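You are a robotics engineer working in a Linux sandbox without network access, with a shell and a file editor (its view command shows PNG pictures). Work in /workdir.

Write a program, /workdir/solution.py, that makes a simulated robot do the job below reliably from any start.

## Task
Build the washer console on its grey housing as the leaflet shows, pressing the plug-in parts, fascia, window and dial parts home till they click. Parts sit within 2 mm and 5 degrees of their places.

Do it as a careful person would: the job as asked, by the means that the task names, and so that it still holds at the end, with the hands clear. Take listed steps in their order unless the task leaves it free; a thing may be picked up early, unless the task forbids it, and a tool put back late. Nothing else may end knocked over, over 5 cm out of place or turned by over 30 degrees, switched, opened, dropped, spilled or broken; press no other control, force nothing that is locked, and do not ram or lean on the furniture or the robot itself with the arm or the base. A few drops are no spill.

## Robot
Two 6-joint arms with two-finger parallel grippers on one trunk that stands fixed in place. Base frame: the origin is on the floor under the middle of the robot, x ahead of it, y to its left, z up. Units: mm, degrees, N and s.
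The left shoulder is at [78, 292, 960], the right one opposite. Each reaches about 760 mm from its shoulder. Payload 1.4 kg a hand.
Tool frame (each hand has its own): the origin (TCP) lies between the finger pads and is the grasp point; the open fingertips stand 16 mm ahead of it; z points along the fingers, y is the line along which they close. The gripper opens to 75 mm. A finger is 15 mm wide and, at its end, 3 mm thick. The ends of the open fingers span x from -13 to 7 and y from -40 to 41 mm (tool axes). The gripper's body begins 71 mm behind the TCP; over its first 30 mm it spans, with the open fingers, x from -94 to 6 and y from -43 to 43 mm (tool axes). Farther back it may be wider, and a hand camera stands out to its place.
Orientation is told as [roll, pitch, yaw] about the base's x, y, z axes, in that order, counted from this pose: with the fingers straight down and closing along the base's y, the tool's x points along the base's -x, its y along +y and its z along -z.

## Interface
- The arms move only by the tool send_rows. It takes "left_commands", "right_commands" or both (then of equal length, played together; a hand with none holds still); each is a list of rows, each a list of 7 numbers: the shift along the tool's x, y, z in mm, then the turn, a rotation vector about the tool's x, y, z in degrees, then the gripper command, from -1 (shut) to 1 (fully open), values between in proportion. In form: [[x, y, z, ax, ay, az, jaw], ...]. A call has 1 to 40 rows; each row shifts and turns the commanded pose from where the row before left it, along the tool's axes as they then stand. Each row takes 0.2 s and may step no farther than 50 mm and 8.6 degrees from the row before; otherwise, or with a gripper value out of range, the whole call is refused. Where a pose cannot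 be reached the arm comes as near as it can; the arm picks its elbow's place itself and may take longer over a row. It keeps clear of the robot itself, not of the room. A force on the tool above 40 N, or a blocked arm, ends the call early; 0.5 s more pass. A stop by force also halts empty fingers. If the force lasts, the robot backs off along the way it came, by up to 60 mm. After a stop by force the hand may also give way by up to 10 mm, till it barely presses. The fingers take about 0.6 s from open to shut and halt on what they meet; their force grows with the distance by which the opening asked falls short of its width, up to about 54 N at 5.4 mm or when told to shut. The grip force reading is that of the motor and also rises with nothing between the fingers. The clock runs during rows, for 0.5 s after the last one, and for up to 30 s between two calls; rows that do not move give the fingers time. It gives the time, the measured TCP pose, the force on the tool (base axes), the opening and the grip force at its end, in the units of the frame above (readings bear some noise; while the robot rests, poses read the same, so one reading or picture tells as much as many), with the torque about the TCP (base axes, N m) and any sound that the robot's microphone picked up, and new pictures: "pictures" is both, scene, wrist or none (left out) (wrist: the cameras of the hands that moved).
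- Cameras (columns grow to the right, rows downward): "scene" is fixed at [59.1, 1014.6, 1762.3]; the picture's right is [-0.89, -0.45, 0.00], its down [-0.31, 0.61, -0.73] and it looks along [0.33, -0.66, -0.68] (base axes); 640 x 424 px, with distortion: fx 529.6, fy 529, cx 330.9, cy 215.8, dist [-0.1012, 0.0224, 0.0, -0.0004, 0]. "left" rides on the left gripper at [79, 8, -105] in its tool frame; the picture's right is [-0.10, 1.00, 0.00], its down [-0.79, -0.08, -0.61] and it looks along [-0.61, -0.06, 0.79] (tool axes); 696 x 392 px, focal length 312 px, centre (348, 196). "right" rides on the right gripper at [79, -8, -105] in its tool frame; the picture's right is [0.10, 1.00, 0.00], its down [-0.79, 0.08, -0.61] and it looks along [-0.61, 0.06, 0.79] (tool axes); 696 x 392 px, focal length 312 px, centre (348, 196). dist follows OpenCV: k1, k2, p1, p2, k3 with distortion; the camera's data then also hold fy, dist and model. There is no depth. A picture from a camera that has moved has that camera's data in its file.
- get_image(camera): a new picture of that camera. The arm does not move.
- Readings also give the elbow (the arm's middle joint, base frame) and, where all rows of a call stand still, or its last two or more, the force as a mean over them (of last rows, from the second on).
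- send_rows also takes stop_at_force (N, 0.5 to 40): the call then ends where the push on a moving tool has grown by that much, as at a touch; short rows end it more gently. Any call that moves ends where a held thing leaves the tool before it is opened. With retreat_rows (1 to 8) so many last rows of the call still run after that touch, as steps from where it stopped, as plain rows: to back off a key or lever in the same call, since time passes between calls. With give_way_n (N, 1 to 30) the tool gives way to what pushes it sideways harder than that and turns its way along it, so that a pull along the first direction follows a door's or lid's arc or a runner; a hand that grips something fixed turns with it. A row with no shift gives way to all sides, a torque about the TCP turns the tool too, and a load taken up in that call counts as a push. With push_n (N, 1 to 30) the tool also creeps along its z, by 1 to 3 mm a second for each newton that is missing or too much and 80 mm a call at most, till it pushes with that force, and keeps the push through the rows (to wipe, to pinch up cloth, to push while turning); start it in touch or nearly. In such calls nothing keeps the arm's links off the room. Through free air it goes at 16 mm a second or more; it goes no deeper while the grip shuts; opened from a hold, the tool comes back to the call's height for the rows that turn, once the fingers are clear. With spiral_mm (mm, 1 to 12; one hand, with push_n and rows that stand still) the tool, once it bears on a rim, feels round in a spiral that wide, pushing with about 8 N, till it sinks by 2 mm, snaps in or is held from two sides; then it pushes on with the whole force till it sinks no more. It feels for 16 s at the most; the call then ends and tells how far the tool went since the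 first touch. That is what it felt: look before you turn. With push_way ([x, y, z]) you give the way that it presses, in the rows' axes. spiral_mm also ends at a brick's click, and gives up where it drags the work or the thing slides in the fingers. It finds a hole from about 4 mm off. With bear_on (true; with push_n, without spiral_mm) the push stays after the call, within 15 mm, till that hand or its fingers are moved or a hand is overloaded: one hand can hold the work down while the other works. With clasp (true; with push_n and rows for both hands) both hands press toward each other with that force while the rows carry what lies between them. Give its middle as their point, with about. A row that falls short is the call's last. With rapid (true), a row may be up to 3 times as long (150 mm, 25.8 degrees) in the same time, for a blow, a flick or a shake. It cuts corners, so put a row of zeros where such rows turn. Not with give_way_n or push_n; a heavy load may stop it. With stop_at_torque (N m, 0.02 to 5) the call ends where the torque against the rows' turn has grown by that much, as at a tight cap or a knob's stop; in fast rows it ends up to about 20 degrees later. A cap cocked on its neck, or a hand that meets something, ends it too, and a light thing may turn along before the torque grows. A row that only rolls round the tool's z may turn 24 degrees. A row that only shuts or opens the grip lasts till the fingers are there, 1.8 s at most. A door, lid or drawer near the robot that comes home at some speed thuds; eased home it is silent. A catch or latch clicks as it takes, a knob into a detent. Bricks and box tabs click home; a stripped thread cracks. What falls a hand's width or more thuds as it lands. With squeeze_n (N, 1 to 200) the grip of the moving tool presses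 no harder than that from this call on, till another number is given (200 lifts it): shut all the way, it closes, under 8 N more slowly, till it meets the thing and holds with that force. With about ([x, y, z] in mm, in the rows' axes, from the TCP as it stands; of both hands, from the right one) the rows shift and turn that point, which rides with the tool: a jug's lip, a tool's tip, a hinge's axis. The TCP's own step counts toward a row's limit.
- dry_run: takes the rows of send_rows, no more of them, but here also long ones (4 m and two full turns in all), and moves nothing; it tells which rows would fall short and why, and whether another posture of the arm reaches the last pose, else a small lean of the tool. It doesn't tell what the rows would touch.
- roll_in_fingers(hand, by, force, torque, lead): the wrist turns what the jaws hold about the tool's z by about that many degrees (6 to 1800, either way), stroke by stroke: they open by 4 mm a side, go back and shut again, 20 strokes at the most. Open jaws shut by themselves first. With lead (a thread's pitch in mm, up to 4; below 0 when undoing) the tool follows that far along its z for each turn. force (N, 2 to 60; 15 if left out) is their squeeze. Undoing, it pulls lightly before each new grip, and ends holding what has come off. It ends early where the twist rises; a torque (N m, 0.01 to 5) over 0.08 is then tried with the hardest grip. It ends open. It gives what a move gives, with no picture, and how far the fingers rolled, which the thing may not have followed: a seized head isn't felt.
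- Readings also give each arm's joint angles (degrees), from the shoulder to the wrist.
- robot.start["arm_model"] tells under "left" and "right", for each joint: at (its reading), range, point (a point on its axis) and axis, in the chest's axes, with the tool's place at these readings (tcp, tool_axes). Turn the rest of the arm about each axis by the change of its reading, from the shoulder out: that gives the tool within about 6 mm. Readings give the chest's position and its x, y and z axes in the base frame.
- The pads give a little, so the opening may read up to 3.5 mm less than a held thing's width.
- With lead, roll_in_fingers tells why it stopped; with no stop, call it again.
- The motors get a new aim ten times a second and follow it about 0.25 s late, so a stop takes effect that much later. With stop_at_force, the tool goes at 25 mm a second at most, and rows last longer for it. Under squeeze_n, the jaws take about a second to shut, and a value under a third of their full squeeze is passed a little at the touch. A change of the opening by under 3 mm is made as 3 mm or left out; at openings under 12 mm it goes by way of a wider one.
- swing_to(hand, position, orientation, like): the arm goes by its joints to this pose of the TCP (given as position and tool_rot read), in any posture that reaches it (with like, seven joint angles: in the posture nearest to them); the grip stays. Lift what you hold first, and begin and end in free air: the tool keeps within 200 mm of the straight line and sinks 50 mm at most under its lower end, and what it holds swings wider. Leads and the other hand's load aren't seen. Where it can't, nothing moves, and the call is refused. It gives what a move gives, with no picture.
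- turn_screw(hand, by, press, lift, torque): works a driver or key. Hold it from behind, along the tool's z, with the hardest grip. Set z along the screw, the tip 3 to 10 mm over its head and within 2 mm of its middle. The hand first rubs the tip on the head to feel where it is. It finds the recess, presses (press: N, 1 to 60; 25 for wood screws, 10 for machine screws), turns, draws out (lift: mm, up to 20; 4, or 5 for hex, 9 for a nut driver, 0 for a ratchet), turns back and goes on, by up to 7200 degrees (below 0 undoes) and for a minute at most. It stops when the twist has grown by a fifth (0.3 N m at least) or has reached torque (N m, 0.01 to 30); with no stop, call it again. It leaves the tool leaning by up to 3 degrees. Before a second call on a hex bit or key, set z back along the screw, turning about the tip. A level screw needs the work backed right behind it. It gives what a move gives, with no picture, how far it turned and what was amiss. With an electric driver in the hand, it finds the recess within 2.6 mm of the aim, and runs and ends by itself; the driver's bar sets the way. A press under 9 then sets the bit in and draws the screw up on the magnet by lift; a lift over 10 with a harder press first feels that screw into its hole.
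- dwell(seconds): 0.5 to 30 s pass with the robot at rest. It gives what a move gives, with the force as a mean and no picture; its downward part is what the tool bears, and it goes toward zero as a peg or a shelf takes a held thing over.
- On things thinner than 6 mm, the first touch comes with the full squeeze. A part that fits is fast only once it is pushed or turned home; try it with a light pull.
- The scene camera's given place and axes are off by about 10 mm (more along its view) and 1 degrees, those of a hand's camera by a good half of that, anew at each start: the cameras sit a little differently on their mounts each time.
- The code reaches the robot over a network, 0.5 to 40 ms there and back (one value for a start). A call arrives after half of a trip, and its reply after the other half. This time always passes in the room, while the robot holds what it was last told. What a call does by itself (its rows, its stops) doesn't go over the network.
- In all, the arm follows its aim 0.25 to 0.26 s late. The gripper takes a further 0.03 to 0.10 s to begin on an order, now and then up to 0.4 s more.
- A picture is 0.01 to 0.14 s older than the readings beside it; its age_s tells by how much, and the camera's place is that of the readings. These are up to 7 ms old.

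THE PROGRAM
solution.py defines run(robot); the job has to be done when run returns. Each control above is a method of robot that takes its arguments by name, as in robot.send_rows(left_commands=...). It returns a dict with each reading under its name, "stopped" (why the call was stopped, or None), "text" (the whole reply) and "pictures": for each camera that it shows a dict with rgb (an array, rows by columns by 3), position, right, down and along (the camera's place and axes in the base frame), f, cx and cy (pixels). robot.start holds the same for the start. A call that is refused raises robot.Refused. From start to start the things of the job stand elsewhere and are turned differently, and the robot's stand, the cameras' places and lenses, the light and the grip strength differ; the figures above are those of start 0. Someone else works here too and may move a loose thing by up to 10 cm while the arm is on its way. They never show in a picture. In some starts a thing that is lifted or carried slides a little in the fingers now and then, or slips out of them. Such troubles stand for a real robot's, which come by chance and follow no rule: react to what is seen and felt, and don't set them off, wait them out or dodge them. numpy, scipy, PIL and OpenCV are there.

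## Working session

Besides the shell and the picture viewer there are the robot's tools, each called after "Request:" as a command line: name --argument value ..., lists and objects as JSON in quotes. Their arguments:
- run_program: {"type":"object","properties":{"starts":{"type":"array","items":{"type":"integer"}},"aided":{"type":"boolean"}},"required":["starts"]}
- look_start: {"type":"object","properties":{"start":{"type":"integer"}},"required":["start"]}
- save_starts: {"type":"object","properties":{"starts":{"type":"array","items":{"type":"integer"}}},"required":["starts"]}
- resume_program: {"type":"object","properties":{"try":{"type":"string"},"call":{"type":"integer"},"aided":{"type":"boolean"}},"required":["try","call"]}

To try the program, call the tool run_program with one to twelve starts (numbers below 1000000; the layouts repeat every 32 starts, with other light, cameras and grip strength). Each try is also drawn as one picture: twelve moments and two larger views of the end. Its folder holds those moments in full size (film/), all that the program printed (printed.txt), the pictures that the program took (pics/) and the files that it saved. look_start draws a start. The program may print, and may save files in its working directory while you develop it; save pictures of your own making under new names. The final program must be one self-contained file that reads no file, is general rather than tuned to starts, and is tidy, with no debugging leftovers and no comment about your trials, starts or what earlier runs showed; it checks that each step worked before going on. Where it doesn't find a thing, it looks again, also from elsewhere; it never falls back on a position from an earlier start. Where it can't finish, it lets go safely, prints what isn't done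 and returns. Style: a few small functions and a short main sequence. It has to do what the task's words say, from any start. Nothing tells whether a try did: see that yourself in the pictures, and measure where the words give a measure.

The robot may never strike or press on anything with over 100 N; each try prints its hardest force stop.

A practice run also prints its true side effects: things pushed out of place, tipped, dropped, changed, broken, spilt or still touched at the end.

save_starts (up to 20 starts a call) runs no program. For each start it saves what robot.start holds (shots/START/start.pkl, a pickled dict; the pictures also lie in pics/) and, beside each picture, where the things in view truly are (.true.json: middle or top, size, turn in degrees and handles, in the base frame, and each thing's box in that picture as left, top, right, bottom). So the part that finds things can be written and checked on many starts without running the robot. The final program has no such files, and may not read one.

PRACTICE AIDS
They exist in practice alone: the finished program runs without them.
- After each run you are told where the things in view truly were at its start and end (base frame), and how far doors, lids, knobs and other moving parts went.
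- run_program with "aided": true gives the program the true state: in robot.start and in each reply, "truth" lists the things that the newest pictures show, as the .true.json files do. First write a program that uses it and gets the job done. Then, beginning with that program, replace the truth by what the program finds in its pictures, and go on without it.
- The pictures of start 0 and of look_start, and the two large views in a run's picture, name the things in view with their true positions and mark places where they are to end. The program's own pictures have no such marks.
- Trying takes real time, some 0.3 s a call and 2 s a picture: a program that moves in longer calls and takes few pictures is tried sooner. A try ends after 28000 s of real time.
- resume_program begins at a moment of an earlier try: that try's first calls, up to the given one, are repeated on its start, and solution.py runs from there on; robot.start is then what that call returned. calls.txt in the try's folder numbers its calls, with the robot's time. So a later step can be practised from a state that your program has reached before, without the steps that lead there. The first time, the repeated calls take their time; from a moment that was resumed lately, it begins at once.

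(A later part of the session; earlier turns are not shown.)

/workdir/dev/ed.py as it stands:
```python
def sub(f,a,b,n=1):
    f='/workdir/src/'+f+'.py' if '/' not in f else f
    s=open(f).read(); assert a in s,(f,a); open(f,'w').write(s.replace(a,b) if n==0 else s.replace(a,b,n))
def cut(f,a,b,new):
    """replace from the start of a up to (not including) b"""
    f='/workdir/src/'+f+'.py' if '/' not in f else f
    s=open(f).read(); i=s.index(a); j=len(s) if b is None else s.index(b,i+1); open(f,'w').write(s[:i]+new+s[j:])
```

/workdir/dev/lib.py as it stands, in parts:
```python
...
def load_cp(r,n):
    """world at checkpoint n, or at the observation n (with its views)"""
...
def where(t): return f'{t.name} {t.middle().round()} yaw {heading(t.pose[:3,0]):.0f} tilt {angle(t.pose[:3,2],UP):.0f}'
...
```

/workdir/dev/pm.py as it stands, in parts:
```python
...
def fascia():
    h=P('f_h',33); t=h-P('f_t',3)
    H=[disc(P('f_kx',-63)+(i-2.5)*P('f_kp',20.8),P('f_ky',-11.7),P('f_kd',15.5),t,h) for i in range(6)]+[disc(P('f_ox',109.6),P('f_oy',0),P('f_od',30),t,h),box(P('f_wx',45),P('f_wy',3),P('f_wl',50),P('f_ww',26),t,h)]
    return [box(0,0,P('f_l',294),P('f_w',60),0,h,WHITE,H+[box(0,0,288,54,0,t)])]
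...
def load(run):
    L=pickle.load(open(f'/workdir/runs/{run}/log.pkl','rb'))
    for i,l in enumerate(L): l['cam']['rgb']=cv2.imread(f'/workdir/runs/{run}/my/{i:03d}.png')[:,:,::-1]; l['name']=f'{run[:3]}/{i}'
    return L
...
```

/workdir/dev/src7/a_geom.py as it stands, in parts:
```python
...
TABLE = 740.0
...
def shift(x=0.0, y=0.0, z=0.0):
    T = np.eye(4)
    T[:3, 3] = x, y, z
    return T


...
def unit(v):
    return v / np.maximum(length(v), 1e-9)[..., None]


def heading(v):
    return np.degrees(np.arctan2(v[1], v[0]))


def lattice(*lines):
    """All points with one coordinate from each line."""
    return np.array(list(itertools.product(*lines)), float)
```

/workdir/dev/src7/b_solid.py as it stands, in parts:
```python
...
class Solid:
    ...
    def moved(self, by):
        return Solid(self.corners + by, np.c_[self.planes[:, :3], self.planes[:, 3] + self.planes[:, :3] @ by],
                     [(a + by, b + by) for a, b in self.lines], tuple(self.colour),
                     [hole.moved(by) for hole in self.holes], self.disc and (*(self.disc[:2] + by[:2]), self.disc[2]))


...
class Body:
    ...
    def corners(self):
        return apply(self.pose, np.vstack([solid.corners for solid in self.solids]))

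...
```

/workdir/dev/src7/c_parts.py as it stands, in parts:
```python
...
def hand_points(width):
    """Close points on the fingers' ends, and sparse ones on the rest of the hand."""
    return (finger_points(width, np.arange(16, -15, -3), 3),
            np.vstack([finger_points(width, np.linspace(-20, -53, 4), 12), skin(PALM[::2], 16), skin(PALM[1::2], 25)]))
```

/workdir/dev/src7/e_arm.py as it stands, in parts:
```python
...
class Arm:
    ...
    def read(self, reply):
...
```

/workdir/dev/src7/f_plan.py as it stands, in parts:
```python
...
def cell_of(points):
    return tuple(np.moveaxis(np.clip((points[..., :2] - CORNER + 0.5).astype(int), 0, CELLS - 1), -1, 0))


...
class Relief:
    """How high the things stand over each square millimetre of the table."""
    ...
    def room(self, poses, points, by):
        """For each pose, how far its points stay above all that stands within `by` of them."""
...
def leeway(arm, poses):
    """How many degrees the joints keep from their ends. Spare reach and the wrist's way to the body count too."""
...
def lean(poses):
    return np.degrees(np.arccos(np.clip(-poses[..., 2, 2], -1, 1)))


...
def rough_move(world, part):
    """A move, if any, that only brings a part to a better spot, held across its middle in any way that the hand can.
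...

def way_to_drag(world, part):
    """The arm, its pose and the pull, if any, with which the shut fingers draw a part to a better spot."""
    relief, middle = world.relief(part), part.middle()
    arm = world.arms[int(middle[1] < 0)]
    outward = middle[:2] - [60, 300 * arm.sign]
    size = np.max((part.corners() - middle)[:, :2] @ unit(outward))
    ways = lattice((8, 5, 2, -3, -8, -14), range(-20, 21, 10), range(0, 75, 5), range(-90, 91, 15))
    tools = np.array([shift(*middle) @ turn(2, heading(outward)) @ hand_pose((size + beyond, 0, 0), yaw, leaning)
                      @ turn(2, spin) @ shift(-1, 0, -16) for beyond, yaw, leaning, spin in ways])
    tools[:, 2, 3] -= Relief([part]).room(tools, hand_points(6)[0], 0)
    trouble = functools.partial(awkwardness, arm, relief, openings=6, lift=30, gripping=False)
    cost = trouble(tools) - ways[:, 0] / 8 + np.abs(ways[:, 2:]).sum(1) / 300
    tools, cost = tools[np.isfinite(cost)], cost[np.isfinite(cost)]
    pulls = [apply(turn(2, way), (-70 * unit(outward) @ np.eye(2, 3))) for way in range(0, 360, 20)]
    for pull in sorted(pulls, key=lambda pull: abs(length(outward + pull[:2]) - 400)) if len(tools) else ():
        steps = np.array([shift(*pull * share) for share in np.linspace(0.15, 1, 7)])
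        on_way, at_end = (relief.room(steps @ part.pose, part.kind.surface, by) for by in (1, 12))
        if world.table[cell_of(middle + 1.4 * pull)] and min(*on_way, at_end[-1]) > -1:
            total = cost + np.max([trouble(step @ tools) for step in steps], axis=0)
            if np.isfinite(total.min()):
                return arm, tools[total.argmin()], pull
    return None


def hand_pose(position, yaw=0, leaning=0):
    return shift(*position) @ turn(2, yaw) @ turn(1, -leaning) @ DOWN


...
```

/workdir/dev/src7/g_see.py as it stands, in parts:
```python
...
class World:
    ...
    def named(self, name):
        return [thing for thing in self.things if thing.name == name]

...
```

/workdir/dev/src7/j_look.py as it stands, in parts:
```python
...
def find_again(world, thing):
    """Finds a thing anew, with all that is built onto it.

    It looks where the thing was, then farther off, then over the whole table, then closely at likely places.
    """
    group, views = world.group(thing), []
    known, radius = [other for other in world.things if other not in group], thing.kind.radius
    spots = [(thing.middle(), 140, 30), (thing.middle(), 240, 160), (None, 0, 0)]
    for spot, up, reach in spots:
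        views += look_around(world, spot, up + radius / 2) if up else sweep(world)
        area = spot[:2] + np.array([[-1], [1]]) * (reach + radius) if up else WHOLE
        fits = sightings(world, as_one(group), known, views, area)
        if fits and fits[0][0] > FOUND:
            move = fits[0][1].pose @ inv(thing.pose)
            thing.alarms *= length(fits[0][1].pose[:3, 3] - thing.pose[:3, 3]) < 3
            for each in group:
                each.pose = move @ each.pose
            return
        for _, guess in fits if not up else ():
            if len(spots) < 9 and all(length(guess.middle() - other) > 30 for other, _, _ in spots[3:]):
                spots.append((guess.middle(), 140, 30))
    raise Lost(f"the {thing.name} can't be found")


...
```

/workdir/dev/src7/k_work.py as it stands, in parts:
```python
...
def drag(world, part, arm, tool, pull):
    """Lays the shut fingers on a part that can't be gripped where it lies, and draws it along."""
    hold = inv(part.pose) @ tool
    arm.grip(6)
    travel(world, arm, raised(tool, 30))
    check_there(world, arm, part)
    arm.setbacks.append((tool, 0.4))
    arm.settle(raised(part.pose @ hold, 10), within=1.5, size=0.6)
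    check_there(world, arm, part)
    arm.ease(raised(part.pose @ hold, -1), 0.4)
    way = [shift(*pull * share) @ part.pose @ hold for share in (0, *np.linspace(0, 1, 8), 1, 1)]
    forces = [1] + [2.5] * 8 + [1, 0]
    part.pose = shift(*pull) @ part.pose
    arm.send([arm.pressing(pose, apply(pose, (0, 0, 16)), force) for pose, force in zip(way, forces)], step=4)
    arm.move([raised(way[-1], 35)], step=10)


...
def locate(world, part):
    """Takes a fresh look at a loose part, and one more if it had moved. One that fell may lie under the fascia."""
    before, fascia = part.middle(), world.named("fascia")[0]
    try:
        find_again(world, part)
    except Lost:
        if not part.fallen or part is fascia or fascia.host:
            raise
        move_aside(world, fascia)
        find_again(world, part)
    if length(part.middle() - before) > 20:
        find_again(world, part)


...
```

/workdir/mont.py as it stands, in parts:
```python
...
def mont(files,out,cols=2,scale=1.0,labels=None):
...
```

View /workdir/v/end1.png

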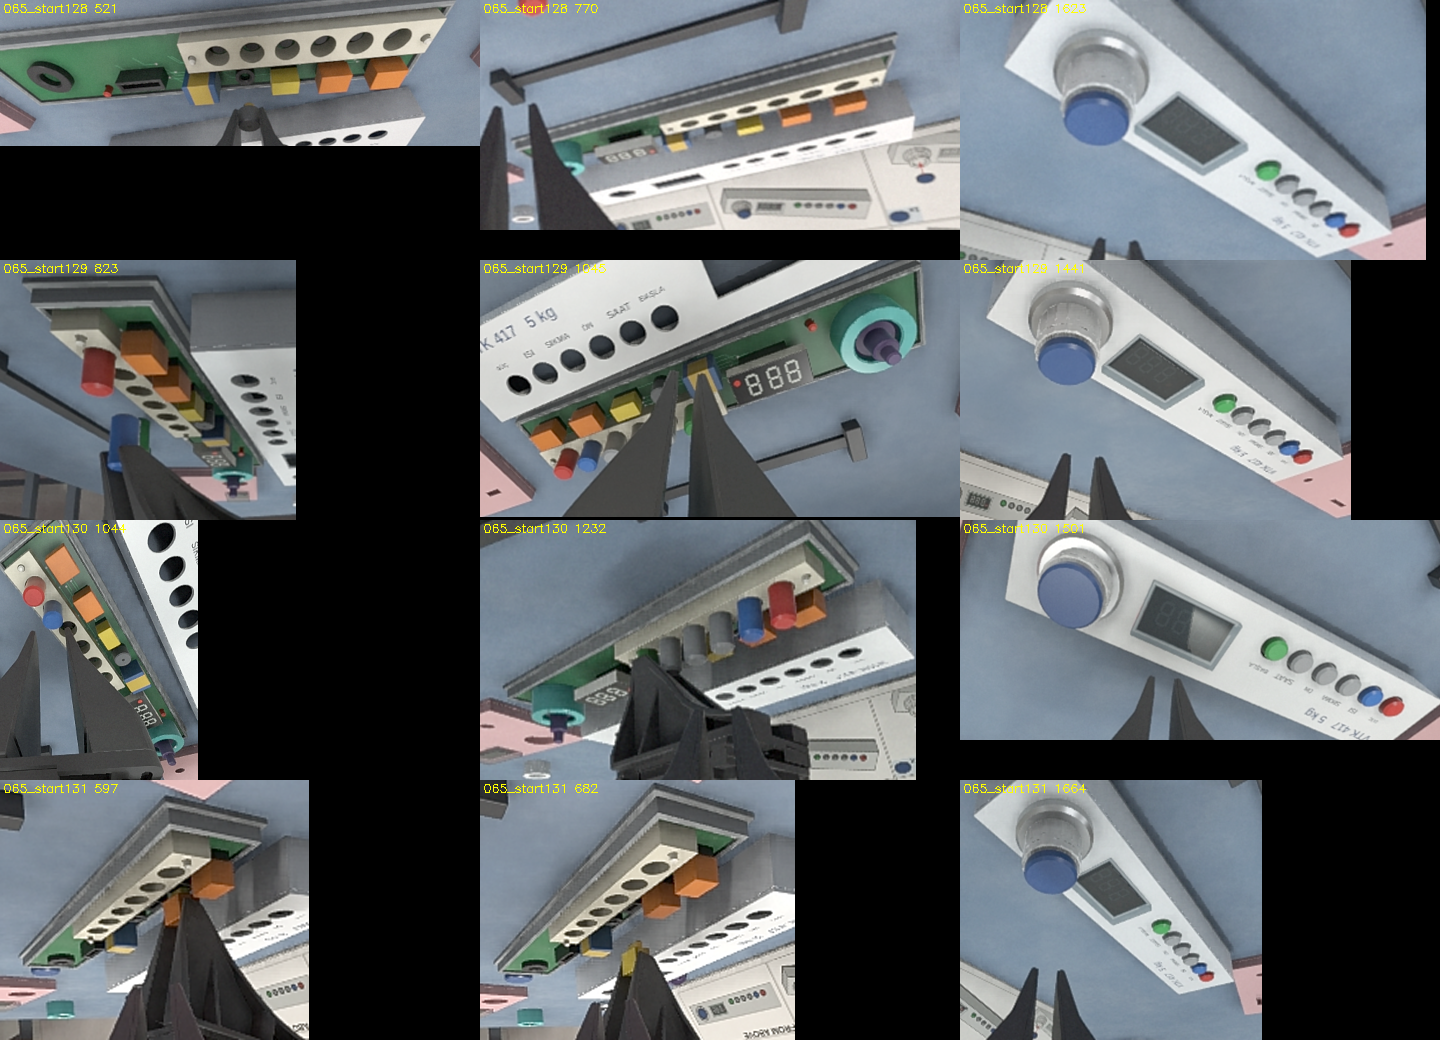

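Request:
run_program --starts '[132,133,134,135]'

```text
start 132: the program ran to its end; ended at 1623 s after 732 calls; force stops 0; side effects: none; picture: runs/066_start132/film.png
truly, at the start (base frame, mm): console housing middle [525.0, -101.0, 749.0], turned -89.0 degrees; circuit board middle [436.0, -82.0, 763.0], turned -93.0 degrees; key frame middle [671.0, 179.0, 746.0], turned -98.0 degrees; red push key middle [355.0, -414.0, 755.0], turned -9.0 degrees; blue push key middle [342.0, -79.0, 755.0], turned 70.0 degrees; grey push key middle [382.0, 84.0, 755.0], turned 75.0 degrees; grey push key middle [682.0, -221.0, 755.0], turned 50.0 degrees; grey push key middle [381.0, -93.0, 755.0], turned 101.0 degrees; green push key middle [339.0, 3.0, 755.0], turned -33.0 degrees; light ring middle [642.0, -320.0, 751.0], turned -129.0 degrees; console fascia middle [605.0, -100.0, 756.0], turned -90.0 degrees; relay middle [595.0, 310.0, 747.0], turned -18.0 degrees; relay middle [594.0, 73.0, 747.0], turned 27.0 degrees; film capacitor middle [369.0, -136.0, 745.0], turned 138.0 degrees; buzzer middle [660.0, 55.0, 748.0], turned 72.0 degrees; time display middle [360.0, 209.0, 746.0], turned 84.0 degrees
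truly, at the end (base frame, mm): console housing middle [531.0, -103.0, 749.0], turned -91.0 degrees; circuit board middle [531.0, -103.0, 759.0], turned -91.0 degrees; key frame middle [519.0, -39.0, 756.0], turned -91.0 degrees; red push key middle [355.0, -414.0, 755.0], turned -9.0 degrees; blue push key middle [342.0, -79.0, 755.0], turned 70.0 degrees; grey push key middle [382.0, 84.0, 755.0], turned 75.0 degrees; grey push key middle [682.0, -221.0, 755.0], turned 50.0 degrees; grey push key middle [381.0, -93.0, 755.0], turned 101.0 degrees; green push key middle [339.0, 3.0, 755.0], turned -33.0 degrees; light ring middle [642.0, -320.0, 751.0], turned -129.0 degrees; console fascia middle [605.0, -100.0, 756.0], turned -90.0 degrees; relay middle [544.0, -19.0, 760.0], turned 91.0 degrees; relay middle [544.0, 15.0, 760.0], turned 91.0 degrees; film capacitor middle [544.0, -51.0, 760.0], turned 90.0 degrees; buzzer middle [664.0, 62.0, 747.0], turned 77.0 degrees; time display middle [360.0, 209.0, 746.0], turned 84.0 degrees
Stopped: the buzzer can't be found. Not built in: buzzer, display, rotor, light ring, red key, blue key, grey key, grey key, grey key, green key, fascia, window, bezel, knob, cap.

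start 133: the program ran to its end; ended at 2298 s after 996 calls; force stops 0; side effects: none; picture: runs/066_start133/film.png
truly, at the start (base frame, mm): console housing middle [567.0, 7.0, 749.0], turned -92.0 degrees; circuit board middle [480.0, 2.0, 762.0], turned 91.0 degrees; key frame middle [705.0, 286.0, 746.0], turned -63.0 degrees; red push key middle [347.0, -33.0, 755.0], turned -73.0 degrees; blue push key middle [482.0, 231.0, 755.0], turned 137.0 degrees; grey push key middle [391.0, 184.0, 755.0], turned -56.0 degrees; grey push key middle [407.0, -88.0, 755.0], turned 46.0 degrees; grey push key middle [407.0, 283.0, 755.0], turned -170.0 degrees; green push key middle [359.0, -98.0, 755.0], turned 139.0 degrees; light ring middle [802.0, -349.0, 751.0], turned -64.0 degrees; console fascia middle [676.0, 26.0, 756.0], turned -88.0 degrees; relay middle [399.0, 137.0, 747.0], turned 137.0 degrees; relay middle [348.0, 127.0, 747.0], turned 164.0 degrees; film capacitor middle [741.0, 1.0, 745.0], turned -140.0 degrees; buzzer middle [447.0, 194.0, 748.0], turned 173.0 degrees; time display middle [448.0, 346.0, 746.0], turned -104.0 degrees
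truly, at the end (base frame, mm): console housing middle [575.0, 6.0, 749.0], turned -94.0 degrees; circuit board middle [575.0, 7.0, 759.0], turned -94.0 degrees; key frame middle [567.0, 70.0, 756.0], turned 86.0 degrees; red push key middle [347.0, -33.0, 755.0], turned -73.0 degrees; blue push key middle [482.0, 231.0, 755.0], turned 137.0 degrees; grey push key middle [391.0, 184.0, 755.0], turned -56.0 degrees; grey push key middle [407.0, -88.0, 755.0], turned 46.0 degrees; grey push key middle [407.0, 283.0, 755.0], turned -170.0 degrees; green push key middle [359.0, -98.0, 755.0], turned 139.0 degrees; light ring middle [802.0, -349.0, 751.0], turned -64.0 degrees; console fascia middle [440.0, -437.0, 756.0], turned -59.0 degrees; relay middle [593.0, 89.0, 760.0], turned 87.0 degrees; relay middle [596.0, 123.0, 760.0], turned 87.0 degrees; film capacitor middle [722.0, -5.0, 745.0], turned -142.0 degrees; buzzer middle [447.0, 194.0, 748.0], turned 173.0 degrees; time display middle [448.0, 346.0, 746.0], turned -104.0 degrees
Stopped: the capacitor does not stay in its place. Not built in: capacitor, buzzer, display, rotor, light ring, red key, blue key, grey key, grey key, grey key, green key, fascia, window, bezel, knob, cap.

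start 134: the program ran to its end; ended at 2845 s after 1272 calls; force stops 0; side effects: none; picture: runs/066_start134/film.png
truly, at the start (base frame, mm): console housing middle [440.0, -101.0, 749.0], turned -92.0 degrees; circuit board middle [337.0, -108.0, 763.0], turned -90.0 degrees; key frame middle [523.0, 158.0, 746.0], turned -86.0 degrees; red push key middle [306.0, 89.0, 755.0], turned -25.0 degrees; blue push key middle [323.0, 229.0, 755.0], turned 48.0 degrees; grey push key middle [319.0, -292.0, 755.0], turned 145.0 degrees; grey push key middle [287.0, -236.0, 755.0], turned 27.0 degrees; grey push key middle [242.0, -133.0, 755.0], turned 165.0 degrees; green push key middle [235.0, -35.0, 755.0], turned 152.0 degrees; light ring middle [541.0, -404.0, 751.0], turned -43.0 degrees; console fascia middle [537.0, -196.0, 756.0], turned -94.0 degrees; relay middle [228.0, 7.0, 747.0], turned 34.0 degrees; relay middle [676.0, 165.0, 747.0], turned 35.0 degrees; film capacitor middle [247.0, -97.0, 745.0], turned -68.0 degrees; buzzer middle [291.0, 177.0, 748.0], turned -141.0 degrees; time display middle [238.0, 91.0, 746.0], turned 23.0 degrees
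truly, at the end (base frame, mm): console housing middle [451.0, -103.0, 749.0], turned -94.0 degrees; circuit board middle [452.0, -102.0, 759.0], turned -94.0 degrees; red push key middle [448.0, 14.0, 768.0], turned 167.0 degrees; blue push key middle [446.0, -7.0, 768.0], turned -149.0 degrees; grey push key middle [442.0, -70.0, 768.0], turned 81.0 degrees; grey push key middle [444.0, -49.0, 768.0], turned -37.0 degrees; grey push key middle [445.0, -28.0, 768.0], turned 100.0 degrees; green push key middle [441.0, -91.0, 768.0], turned 83.0 degrees; console fascia middle [451.0, -103.0, 761.0], turned -94.0 degrees; time display middle [449.0, -148.0, 764.0], turned -94.0 degrees; display window middle [448.0, -149.0, 779.0], turned 86.0 degrees; dial bezel middle [444.0, -213.0, 779.0], turned -137.0 degrees; programme grip middle [445.0, -212.0, 794.0], turned -44.0 degrees; centre cap middle [445.0, -212.0, 805.0], turned 48.0 degrees; trim holder middle [411.0, -349.0, 746.0], turned -88.0 degrees; plug-in parts holder middle [420.0, 162.0, 746.0], turned -90.0 degrees

start 135: the program ran to its end; ended at 3473 s after 1573 calls; force stops 0; side effects: none; picture: runs/066_start135/film.png
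truly, at the start (base frame, mm): console housing middle [513.0, 109.0, 749.0], turned -94.0 degrees; circuit board middle [355.0, 386.0, 751.0], turned 75.0 degrees; key frame middle [607.0, 423.0, 746.0], turned -89.0 degrees; red push key middle [436.0, 395.0, 755.0], turned 162.0 degrees; blue push key middle [363.0, 160.0, 755.0], turned -161.0 degrees; grey push key middle [294.0, 212.0, 755.0], turned -40.0 degrees; grey push key middle [312.0, -239.0, 755.0], turned 85.0 degrees; grey push key middle [405.0, -123.0, 755.0], turned -79.0 degrees; green push key middle [315.0, -39.0, 755.0], turned 167.0 degrees; light ring middle [334.0, -151.0, 751.0], turned 95.0 degrees; console fascia middle [623.0, 132.0, 756.0], turned -89.0 degrees; relay middle [710.0, 375.0, 747.0], turned -77.0 degrees; relay middle [352.0, 210.0, 747.0], turned 72.0 degrees; film capacitor middle [567.0, 514.0, 745.0], turned 162.0 degrees; buzzer middle [363.0, 114.0, 748.0], turned -131.0 degrees; time display middle [651.0, 354.0, 746.0], turned 87.0 degrees
truly, at the end (base frame, mm): console housing middle [521.0, 106.0, 749.0], turned -95.0 degrees; circuit board middle [522.0, 106.0, 759.0], turned -95.0 degrees; key frame middle [515.0, 170.0, 756.0], turned 85.0 degrees; red push key middle [519.0, 222.0, 768.0], turned -39.0 degrees; blue push key middle [517.0, 201.0, 768.0], turned 35.0 degrees; grey push key middle [516.0, 180.0, 768.0], turned -150.0 degrees; grey push key middle [514.0, 159.0, 768.0], turned -158.0 degrees; grey push key middle [512.0, 139.0, 768.0], turned -99.0 degrees; green push key middle [511.0, 118.0, 768.0], turned 12.0 degrees; console fascia middle [521.0, 106.0, 761.0], turned -95.0 degrees; time display middle [518.0, 60.0, 764.0],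 turned -95.0 degrees; display window middle [518.0, 60.0, 779.0], turned -95.0 degrees; dial bezel middle [513.0, -3.0, 779.0], turned 136.0 degrees; programme grip middle [513.0, -4.0, 794.0], turned -116.0 degrees; centre cap middle [513.0, -4.0, 805.0], turned 11.0 degrees; plug-in parts holder middle [520.0, 362.0, 746.0], turned -90.0 degrees
```

```bash
cd /workdir; cat > dev/near.py <<'EOF'
# near.py OUT run x,y,z from to [half] [cols] [maxn]: crops about a point from the hand pictures of a try
import sys,glob,json,os,cv2,numpy as np
sys.path.insert(0,'/workdir'); from mont import mont
out,run,xyz,a,b=sys.argv[1:6]; half=float(sys.argv[6]) if len(sys.argv)>6 else 45; cols=int(sys.argv[7]) if len(sys.argv)>7 else 8; mx=int(sys.argv[8]) if len(sys.argv)>8 else 48
p=np.array(xyz.split(','),float); d=glob.glob(f'/workdir/runs/{run}')[0]; ims=[];labs=[];S=170
for f in sorted((f for f in glob.glob(d+'/pics/*.png') if 'scene' not in f),key=lambda f:int(os.path.basename(f).split('_')[0])):
    n=int(os.path.basename(f).split('_')[0])
    if not int(a)<=n<=int(b): continue
    c=json.load(open(f[:-4]+'.json')); v=p-c['position']; z=v@c['along']; x,y=c['cx']+c['f']*(v@c['right'])/z,c['cy']+c['f']*(v@c['down'])/z
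    if z<30 or not(0<x<696 and 0<y<392) or np.linalg.norm(v)>330: continue
    h=half*312/z; s=S/2/h; im=(255*(cv2.imread(f)/255)**.75).astype(np.uint8)
    ims.append(cv2.warpAffine(im,np.array([[s,0,(h-x)*s],[0,s,(h-y)*s]]),(S,S),flags=cv2.INTER_CUBIC)); labs.append(f'{n}{os.path.basename(f).split("_")[1][0]} {np.linalg.norm(v):.0f}')
print(len(ims)); k=np.unique(np.linspace(0,len(ims)-1,mx).round().astype(int)); mont([ims[i] for i in k],out,cols,1,[labs[i] for i in k])
EOF
python3 dev/near.py v/a.png 066_start132 662,58,748 480 900 45; python3 dev/near.py v/b.png 066_start133 730,0,745 380 1100 60 8 56
```

```text
25
75
```

View /workdir/v/a.png

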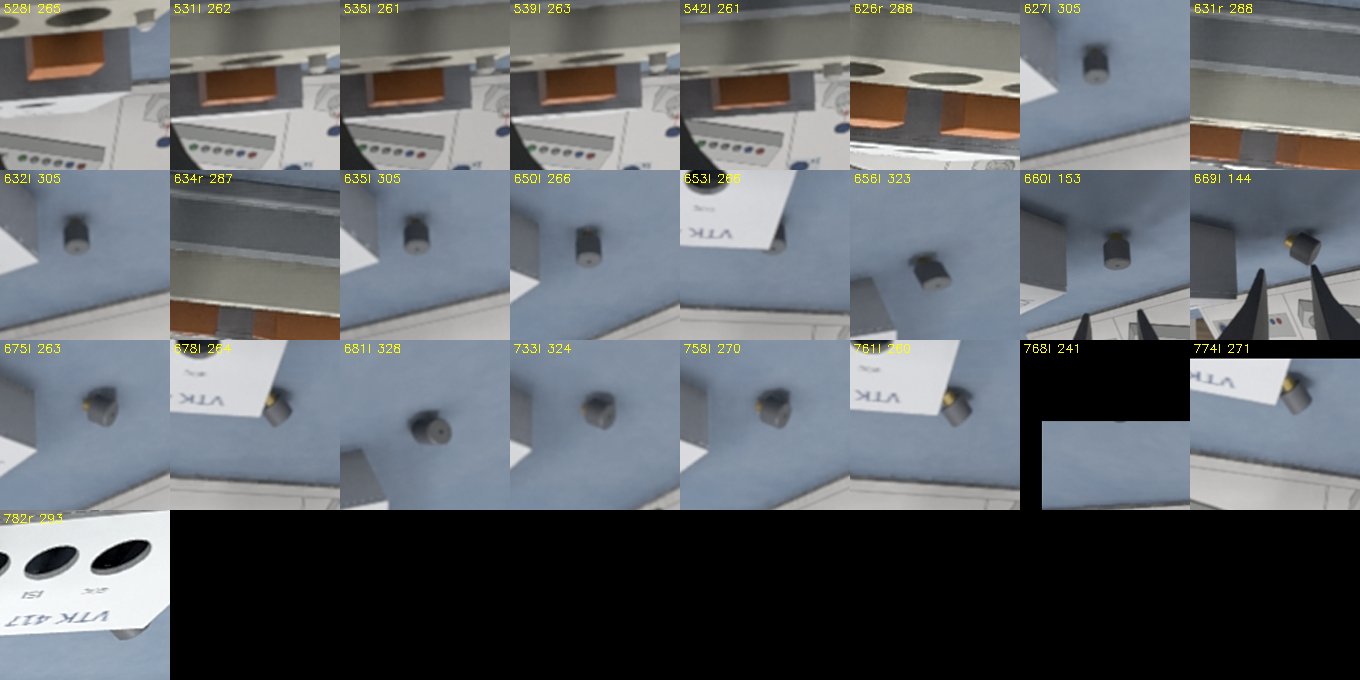

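View /workdir/v/b.png

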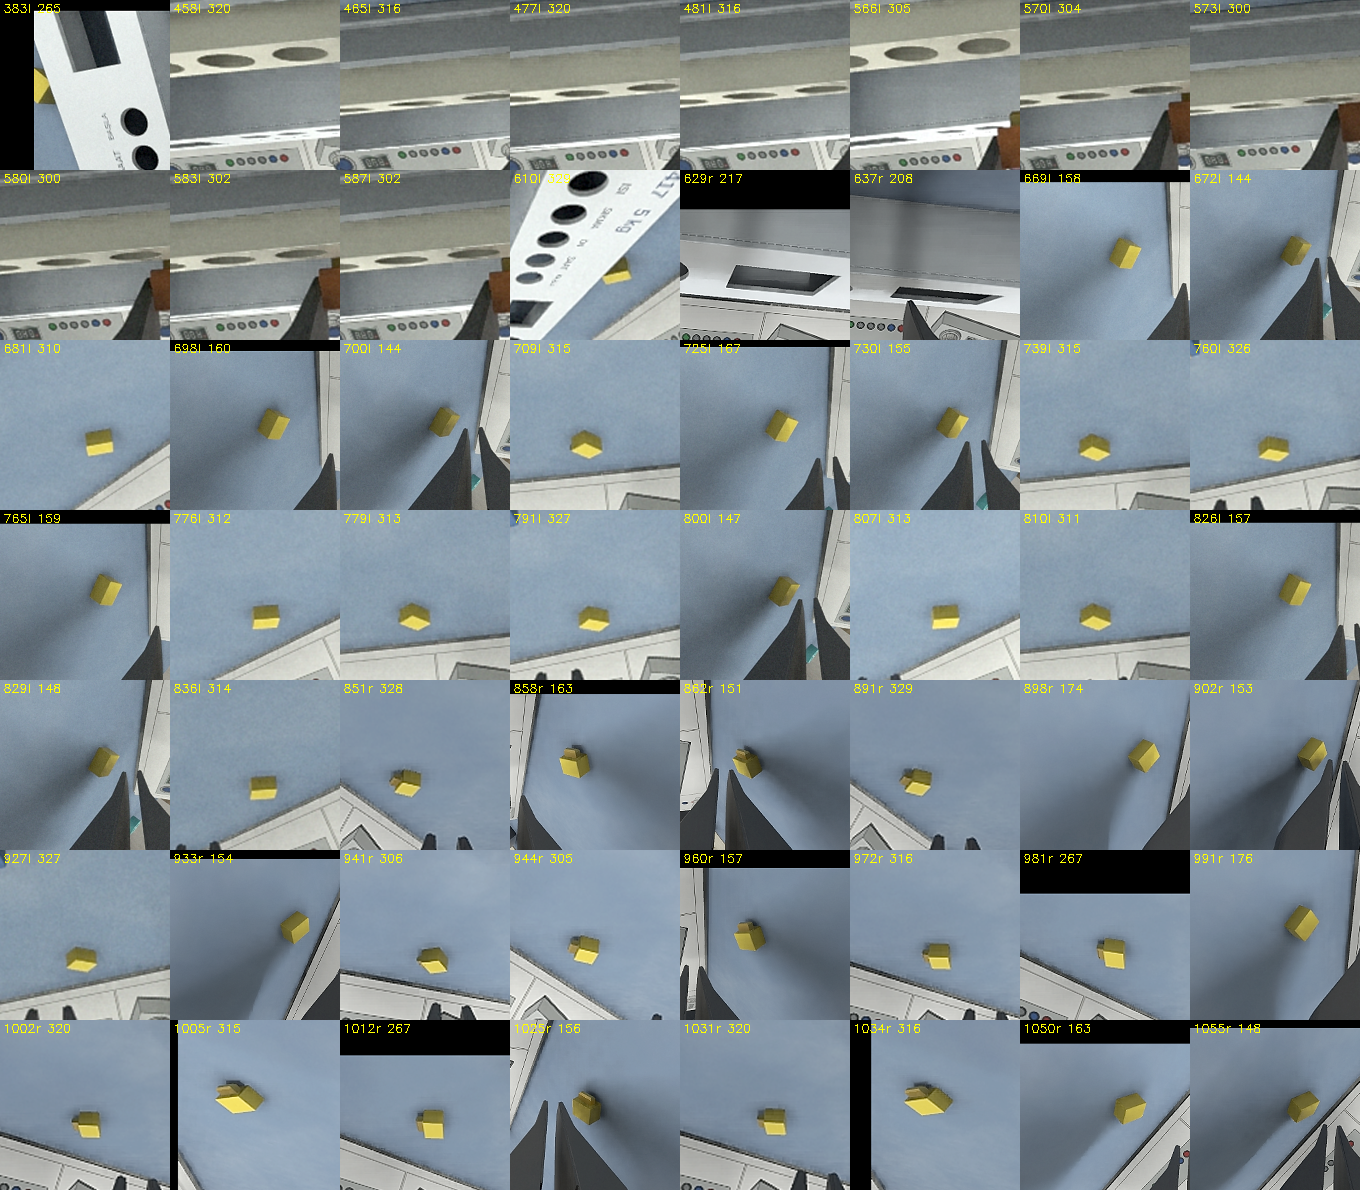

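```bash
cd /workdir; ls -d runs/* | awk -Fstart '{if ($2%32==5) print}' | tr '\n' ' '; echo; for r in $(ls -d runs/* | awk -Fstart '{if ($2%32==5) print}' | tail -4); do echo "== $r"; [ -f $r/log.txt ] && grep -E "DRAG|found capacitor|MOVE capacitor|MOVE none|found light ring|DONE capacitor" $r/log.txt | cut -c1-150 | head -24; done; sed -n '625,690p' runs/066_start133/calls.txt | tr '\n' ';'
```

```text
runs/030_start5 runs/032_start5 runs/036_start69 runs/038_start101 runs/051_start5 runs/052_start5 runs/066_start133 
== runs/038_start101
== runs/051_start5
  71   found light ring [ 800. -350.  751.] yaw -0 tilt 0 moved 0.8 0 best 0.75
  71 DRAG light ring right [-69.8   4.7   0. ] lean 65 roll 0.88 [14.2 -1.9 17.4]
  91   found light ring [ 760. -346.  751.] yaw 0 tilt 0 moved 29.2 0 best 0.74
== runs/052_start5
  71   found light ring [ 801. -349.  751.] yaw -0 tilt 0 moved 1.0 0 best 0.78
  71 DRAG light ring right [-69.8   4.6   0. ] lean 70 roll 0.91 [28.3 -2.9 16.1]
  92   found light ring [ 762. -348.  751.] yaw 0 tilt 0 moved 29.9 0 best 0.74
 128   found light ring [ 440. -373.  751.] yaw -60 tilt 1 moved 0.2 0 best 0.57
 137   found capacitor [742.   0. 745.] yaw -139 tilt 90 moved 0.6 0 best 0.51
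 190   found capacitor [742.  -0. 745.] yaw -140 tilt 90 moved 0.9 1 best 0.71
 190 DRAG capacitor right [-64.1 -28.2   0. ] lean 60 roll 0.87 [13.7  5.   9.4]
 215   found capacitor [735.   3. 745.] yaw 33 tilt 90 moved 62.5 173 best 0.44
 215 DRAG capacitor left [-64.1  28.2   0. ] lean 60 roll -0.87 [19.4 -7.5  8.3]
 237   found capacitor [689.  21. 745.] yaw -126 tilt 90 moved 19.4 163 best 0.71
 275   found capacitor [379. 449. 745.] yaw -5 tilt 90 moved 1.9 1 best 0.61
== runs/066_start133
625 1387.5 s dry_run;626 1391.6 s send_rows;627 1392.3 s send_rows;628 1395.7 s dry_run;629 1399.5 s send_rows;630 1400.2 s send_rows;631 1400.6 s dry_run;632 1405.5 s send_rows;633 1406.2 s send_rows;634 1406.8 s dry_run;635 1412.5 s send_rows;636 1413.2 s send_rows;637 1420.1 s send_rows;638 1420.2 s dry_run;639 1423.3 s send_rows;640 1424.0 s send_rows;641 1429.2 s send_rows;642 1430.0 s send_rows;643 1433.0 s send_rows;644 1441.5 s send_rows;645 1442.9 s send_rows;646 1443.2 s dry_run;647 1447.4 s send_rows;648 1448.1 s send_rows;649 1448.7 s dry_run;650 1451.8 s send_rows;651 1452.6 s send_rows;652 1452.9 s dry_run;653 1458.0 s send_rows;654 1458.7 s send_rows;655 1462.3 s dry_run;656 1465.8 s send_rows;657 1466.5 s send_rows;658 1466.9 s dry_run;659 1471.8 s send_rows;660 1472.5 s send_rows;661 1473.1 s dry_run;662 1478.6 s send_rows;663 1479.3 s send_rows;664 1485.8 s send_rows;665 1486.0 s dry_run;666 1489.9 s send_rows;667 1490.6 s send_rows;668 1495.0 s send_rows;669 1497.3 s send_rows;670 1499.4 s send_rows;671 1500.1 s send_rows;672 1503.7 s send_rows;673 1512.2 s send_rows;674 1513.5 s send_rows;675 1513.9 s dry_run;676 1518.0 s send_rows;677 1518.7 s send_rows;678 1519.3 s dry_run;679 1522.4 s send_rows;680 1523.1 s send_rows;681 1523.5 s dry_run;682 1528.6 s send_rows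;683 1529.3 s send_rows;684 1530.6 s dry_run;685 1534.1 s send_rows;686 1534.8 s send_rows;687 1535.5 s dry_run;688 1540.2 s send_rows;689 1540.9 s send_rows;690 1541.5 s dry_run;
```

```bash
cd /workdir; grep -h -A12 "DRAG" runs/04[4-9]*/log.txt runs/05*/log.txt runs/06[01]*/log.txt | grep -E "DRAG|found|TROUBLE|#" | cut -c1-140 | head -90; cat dev/dragtest.py | head -30
```

```text
  71 DRAG knob right [-69.6  -7.1   0. ] lean 60 roll -0.87 [10.9  2.1 14.2]
  71 DRAG knob right [-68.   16.5   0. ] lean 60 roll -0.75 [11.5 -1.9 14. ]
  71 DRAG light ring right [-69.8   4.7   0. ] lean 65 roll 0.88 [14.2 -1.9 17.4]
  71 DRAG knob right [-69.6  -7.1   0. ] lean 65 roll -0.78 [24.6  3.4 14.7]
  71 DRAG knob right [-68.   16.5   0. ] lean 65 roll -0.78 [24.4 -5.  14.8]
  71 DRAG light ring right [-69.8   4.6   0. ] lean 70 roll 0.91 [28.3 -2.9 16.1]
 190 DRAG capacitor right [-64.1 -28.2   0. ] lean 60 roll 0.87 [13.7  5.   9.4]
 215 DRAG capacitor left [-64.1  28.2   0. ] lean 60 roll -0.87 [19.4 -7.5  8.3]
1153 DRAG window left [-67.9 -16.9   0. ] lean 55 roll 0.79 [39.2  8.8  7.5]
1159    #  stopped in row 40 (left hand): the arm was blocked (hand on something outside); the commanded pose is now the measured one
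1159 TROUBLE stopped in row 40 (left hand): the arm was blocked (hand on something outside); the commanded pose is now the measured one
1047 DRAG window left [-66.6 -21.6   0. ] lean 55 roll 0.82 [33.2  9.7  9. ]
1053    #  stopped in row 40 (left hand): the arm was blocked (hand on something outside); the commanded pose is now the measured one
1053 TROUBLE stopped in row 40 (left hand): the arm was blocked (hand on something outside); the commanded pose is now the measured one
1301 DRAG knob right [-69.6  -7.    0. ] lean 65 roll -0.78 [24.4  3.4 15. ]
 568 DRAG capacitor left [ 57.4 -40.    0. ] lean 5 roll -0.02 [16.4  8.3 -1.1]
 741 DRAG buzzer left [12.2 68.9  0. ] lean 25 roll -0.21 [12.7 -3.9  8.2]
 783 DRAG buzzer left [11.4 69.1  0. ] lean 25 roll 0.11 [11.9 -4.8  8.3]
 825 DRAG buzzer left [11.1 69.1  0. ] lean 20 roll -0.30 [11.9 -3.1  8.2]
 863 DRAG buzzer left [33.5 61.4  0. ] lean 25 roll 0.00 [12.1 -3.8  6.1]
 903 DRAG buzzer left [10.4 69.2  0. ] lean 20 roll 0.24 [11.4 -4.8  7.7]
 943 DRAG buzzer left [10.  69.3  0. ] lean 25 roll 0.00 [12.4 -4.4  5.2]
1050 DRAG buzzer left [ 8.3 69.5  0. ] lean 20 roll -0.17 [13.5 -3.3  5.2]
1088 DRAG buzzer left [ 8.  69.5  0. ] lean 20 roll 0.17 [12.7 -4.6  7.2]
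1196 DRAG buzzer left [ 7.1 69.6  0. ] lean 25 roll 0.00 [10.8 -2.7  7.8]
1244 DRAG buzzer left [ 5.8 69.8  0. ] lean 20 roll 0.09 [13.1 -4.   5.9]
1608 DRAG grey key left [21.6 66.6  0. ] lean 25 roll -0.30 [13.8 -6.8 -0.3]
2401 DRAG knob right [-69.6  -7.1   0. ] lean 65 roll -0.78 [24.6  3.4 14.7]
3685 DRAG cap right [-11.6 -69.    0. ] lean 45 roll 0.35 [21.7  7.4  6. ]
def _run(robot):
    w=World(robot); survey(w)
    for name in ('knob','light ring','capacitor'):
        part=w.named(name)[0]
        if min(length(part.middle()[:2]-[60,-300]),length(part.middle()[:2]-[60,300]))>700:
            for k in range(5):
                try:
                    find_again(w,part)
                    if part.middle()[0]<600: break
                    move=rough_move(w,part)
                    if move and move.cost<6: P('rough',move.cost); carry_out(w,part,move)
                    elif way:=way_to_drag(w,part): drag(w,part,*way)
                    else: clear_beside(w,part)
                except Trouble: recover(w)
    for a in w.arms: park(w,a)
```

```bash
cd /workdir; cat > /tmp/e2.py <<'EOF'
exec(open('/workdir/dev/ed.py').read())
cut('f_plan','def way_to_drag','def hand_pose','''def clear_pulls(world, part):
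    """The pulls by which a part can slide to a better spot: how much better it is, the pull, and its steps."""
    relief, middle = world.relief(part), part.middle()
    for pull in (apply(turn(2, way), (70, 0, 0)) for way in range(0, 360, 20)):
        steps = np.array([shift(*pull * share) for share in np.linspace(0.15, 1, 7)])
        on_way, at_end = (relief.room(steps @ part.pose, part.kind.surface, by) for by in (1, 12))
        before, after = (abs(np.hypot(x - 60, abs(y) - 300) - 400) for x, y, _ in (middle, middle + pull))
        if after < max(before, 150) and world.table[cell_of(middle + 1.4 * pull)] and min(*on_way, at_end[-1]) > -1:
            yield max(before - after, 0) + 15, pull, steps


def hooks(arm, part, way):
    """Poses of the shut fingers on or behind a part that is to go along `way`, and how surely each takes it along."""
    shape, middle, tips = Relief([part]), part.middle(), hand_points(6)[0]
    size, outward = np.max((middle - part.corners()) @ way), turn(2, heading(middle[:2] - [60, 300 * arm.sign]))
    stances = np.array([outward @ hand_pose((6, 0, 0), yaw, leaning) @ turn(2, spin) @ shift(-1, 0, -16)
                        for yaw, leaning, spin in lattice(range(-20, 21, 10), range(0, 75, 5), range(-90, 91, 30))])
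    tools = np.vstack([shift(*middle - (size + gap) * way) @ stances for gap in (12, 8, 4, 0, -4, -9, -14, -20)])
    tools = tools[leeway(arm, tools) > -15]
    tools[:, 2, 3] -= np.minimum(shape.room(tools, tips, 2), Relief([]).room(tools, tips, 0) - 2)
    overlap = -np.minimum(*(shape.room(shift(*by * way) @ tools, tips, 2) for by in (10, 20)))
    return tools, 0.4 + 0.6 * overlap.clip(0, 8) / 8


def way_to_drag(world, part):
    """The arm, its pose and the pull, if any, with which the shut fingers best draw or sweep a part along."""
    relief, ways = world.relief(part), []
    for arm, (gain, pull, steps) in itertools.product(world.arms, clear_pulls(world, part)):
        tools, sure = hooks(arm, part, unit(pull))
        trouble = functools.partial(awkwardness, arm, relief, openings=6, lift=30, gripping=False)
        cost = trouble(tools) + lean(tools) / 150 - gain * sure / 12
        tools, cost = tools[np.isfinite(cost)], cost[np.isfinite(cost)]
        best = np.argsort(cost)[:150]
        cost = cost[best] + np.max([trouble(step @ tools[best]) for step in steps], axis=0) / 2
        if np.isfinite(cost.min(initial=np.inf)):
            ways.append((cost.min(), (arm, tools[best[cost.argmin()]], pull)))
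    return min(ways, key=lambda pair: pair[0], default=(0, None))[1]


''')
sub('k_work','''"""Lays the shut fingers on a part that can't be gripped where it lies, and draws it along."""''','''"""Lays the shut fingers on or behind a part that can't be gripped where it lies, and takes it along."""''')
sub('k_work','''    forces = [1] + [2.5] * 8 + [1, 0]
''','''    on_top = apply(tool, hand_points(6)[0])[:, 2].min() > TABLE + 3
    forces = np.r_[0.4, np.ones(8), 0.4, 0] * (2.5 if on_top else 0.5)
''')
sub('j_look','''            return
        for _, guess in fits if not up else ():''','''            return
        thing.fallen = True
        for _, guess in fits if not up else ():''')
sub('j_look','''    It looks where the thing was, then farther off, then over the whole table, then closely at likely places.
''','''    It looks where the thing was, then farther off, then over the whole table, then closely at likely places.
    What it doesn't find at once may have fallen over.
''')
sub('k_work','''    """Takes a fresh look at a loose part, and one more if it had moved. One that fell may lie under the fascia."""''','''    """Takes a fresh look at a loose part, and one more if it had moved. A lost one may lie under the fascia."""''')
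sub('k_work',"if not part.fallen or part is fascia or fascia.host:","if part is fascia or fascia.host:")
EOF
python3 /tmp/e2.py; sed -i 's/overlap = -np.minimum/catch = -np.minimum/; s/0.6 \* overlap.clip/0.6 * catch.clip/' src/f_plan.py; cat > /tmp/t2.py <<'EOF'
exec(open('/workdir/dev/lib.py').read())
def show(w,p):
    t=time.time(); r=way_to_drag(w,p)
    if not r: print(where(p),'none'); return
    a,tool,pull=r
    print(where(p),a.side,pull,f'lean {lean(tool):.0f} roll {tool[2,1]:.2f}',apply(tool,(0,0,16))-p.middle(),'low',apply(tool,hand_points(6)[0])[:,2].min().round(1),'leeway',leeway(a,tool[None]).round(1),f'{time.time()-t:.1f}s'); return r
for run,n,name in (('052_start5',190,'capacitor'),('052_start5',71,'light ring'),('052_start4',71,'knob'),('052_start26',71,'knob'),('061_start12',741,'buzzer')):
    try: w=load_cp(run,n)
    except Exception as e: print(run,e); continue
    p=w.named(name)[0]
    for k in range(3):
        r=show(w,p)
        if r: r[0].setbacks.append((r[1],0.4))
    if name=='capacitor':
        for x,y in ((730,-5),(722,-5),(715,-40),(710,-64),(700,-30)):
            p.pose=shift(*(np.array([x,y])-p.middle()[:2]))@p.pose; m=rough_move(w,p); print('   rough',m and round(m.cost,1)); show(w,p)
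EOF
ls -d runs/052*; OMP_NUM_THREADS=1 python3 /tmp/t2.py
```

```text
runs/052_start26
runs/052_start4
runs/052_start5
capacitor [741.   0. 745.] yaw -140 tilt 90 right [-53.62  45.     0.  ] lean 60 roll 0.87 [ 19.92 -10.46   4.29] low 744.4 leeway [3.4] 3.7s
capacitor [741.   0. 745.] yaw -140 tilt 90 right [-53.62  45.     0.  ] lean 60 roll 0.87 [ 19.92 -10.46   4.29] low 744.4 leeway [3.4] 2.9s
capacitor [741.   0. 745.] yaw -140 tilt 90 right [-65.78  23.94   0.  ] lean 65 roll -0.78 [15.74 -0.7   8.11] low 746.0 leeway [3.3] 3.0s
   rough None
capacitor [730.  -5. 745.] yaw -140 tilt 90 right [-53.62  45.     0.  ] lean 60 roll -0.75 [19.41 -8.63  3.81] low 742.0 leeway [6.] 3.6s
   rough None
capacitor [722.  -5. 745.] yaw -140 tilt 90 left [-53.62 -45.     0.  ] lean 60 roll 0.75 [21.2  10.09  3.81] low 742.0 leeway [7.5] 4.0s
   rough 4.7
capacitor [715. -40. 745.] yaw -140 tilt 90 right [-65.78 -23.94   0.  ] lean 55 roll -0.71 [21.97  9.15  4.23] low 742.8 leeway [10.2] 3.8s
   rough 1.4
capacitor [710. -64. 745.] yaw -140 tilt 90 right [-65.78 -23.94   0.  ] lean 45 roll 0.71 [26.32  8.53  0.96] low 742.0 leeway [7.1] 3.3s
   rough 1.3
capacitor [700. -30. 745.] yaw -140 tilt 90 right [-65.78 -23.94   0.  ] lean 50 roll -0.66 [21.93  9.28  3.02] low 742.0 leeway [7.6] 4.3s
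light ring [ 800. -349.  751.] yaw -46 tilt 1 right [-70.   0.   0.] lean 60 roll -0.75 [ 6.13  0.49 12.18] low 756.1 leeway [6.5] 1.6s
light ring [ 800. -349.  751.] yaw -46 tilt 1 right [-70.   0.   0.] lean 60 roll 0.75 [ 5.85 -1.29 12.18] low 756.1 leeway [5.8] 1.5s
light ring [ 800. -349.  751.] yaw -46 tilt 1 right [-70.   0.   0.] lean 60 roll -0.75 [ 5.97  0.5  12.2 ] low 756.1 leeway [5.7] 1.5s
knob [ 763. -470.  749.] yaw 11 tilt 1 right [-65.78  23.94   0.  ] lean 60 roll -0.75 [ 8.69 -1.51 11.4 ] low 753.3 leeway [13.] 2.0s
knob [ 763. -470.  749.] yaw 11 tilt 1 right [-65.78  23.94   0.  ] lean 55 roll 0.71 [ 8.3  -3.28 11.  ] low 753.3 leeway [4.3] 1.9s
knob [ 763. -470.  749.] yaw 11 tilt 1 right [-65.78  23.94   0.  ] lean 60 roll -0.75 [ 3.47  0.35 11.51] low 753.4 leeway [5.3] 1.8s
knob [ 779. -227.  749.] yaw -10 tilt 1 right [-70.   0.   0.] lean 60 roll -0.75 [ 8.44  1.49 11.4 ] low 753.5 leeway [9.9] 1.9s
knob [ 779. -227.  749.] yaw -10 tilt 1 right [-70.   0.   0.] lean 60 roll 0.75 [ 8.63 -0.3  11.37] low 753.4 leeway [9.9] 1.8s
knob [ 779. -227.  749.] yaw -10 tilt 1 right [-70.   0.   0.] lean 65 roll -0.78 [ 8.72  1.49 11.99] low 753.7 leeway [13.7] 1.7s
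buzzer [584. 109. 747.] yaw -58 tilt 69 left [12.16 68.94  0.  ] lean 10 roll -0.17 [6.38 3.15 8.75] low 754.4 leeway [12.4] 0.9s
buzzer [584. 109. 747.] yaw -58 tilt 69 left [12.16 68.94  0.  ] lean 25 roll 0.00 [8.31 7.91 9.38] low 753.5 leeway [21.4] 0.7s
buzzer [584. 109. 747.] yaw -58 tilt 69 left [12.16 68.94  0.  ] lean 15 roll 0.22 [7.41 7.07 7.65] low 752.2 leeway [9.3] 0.7s
```

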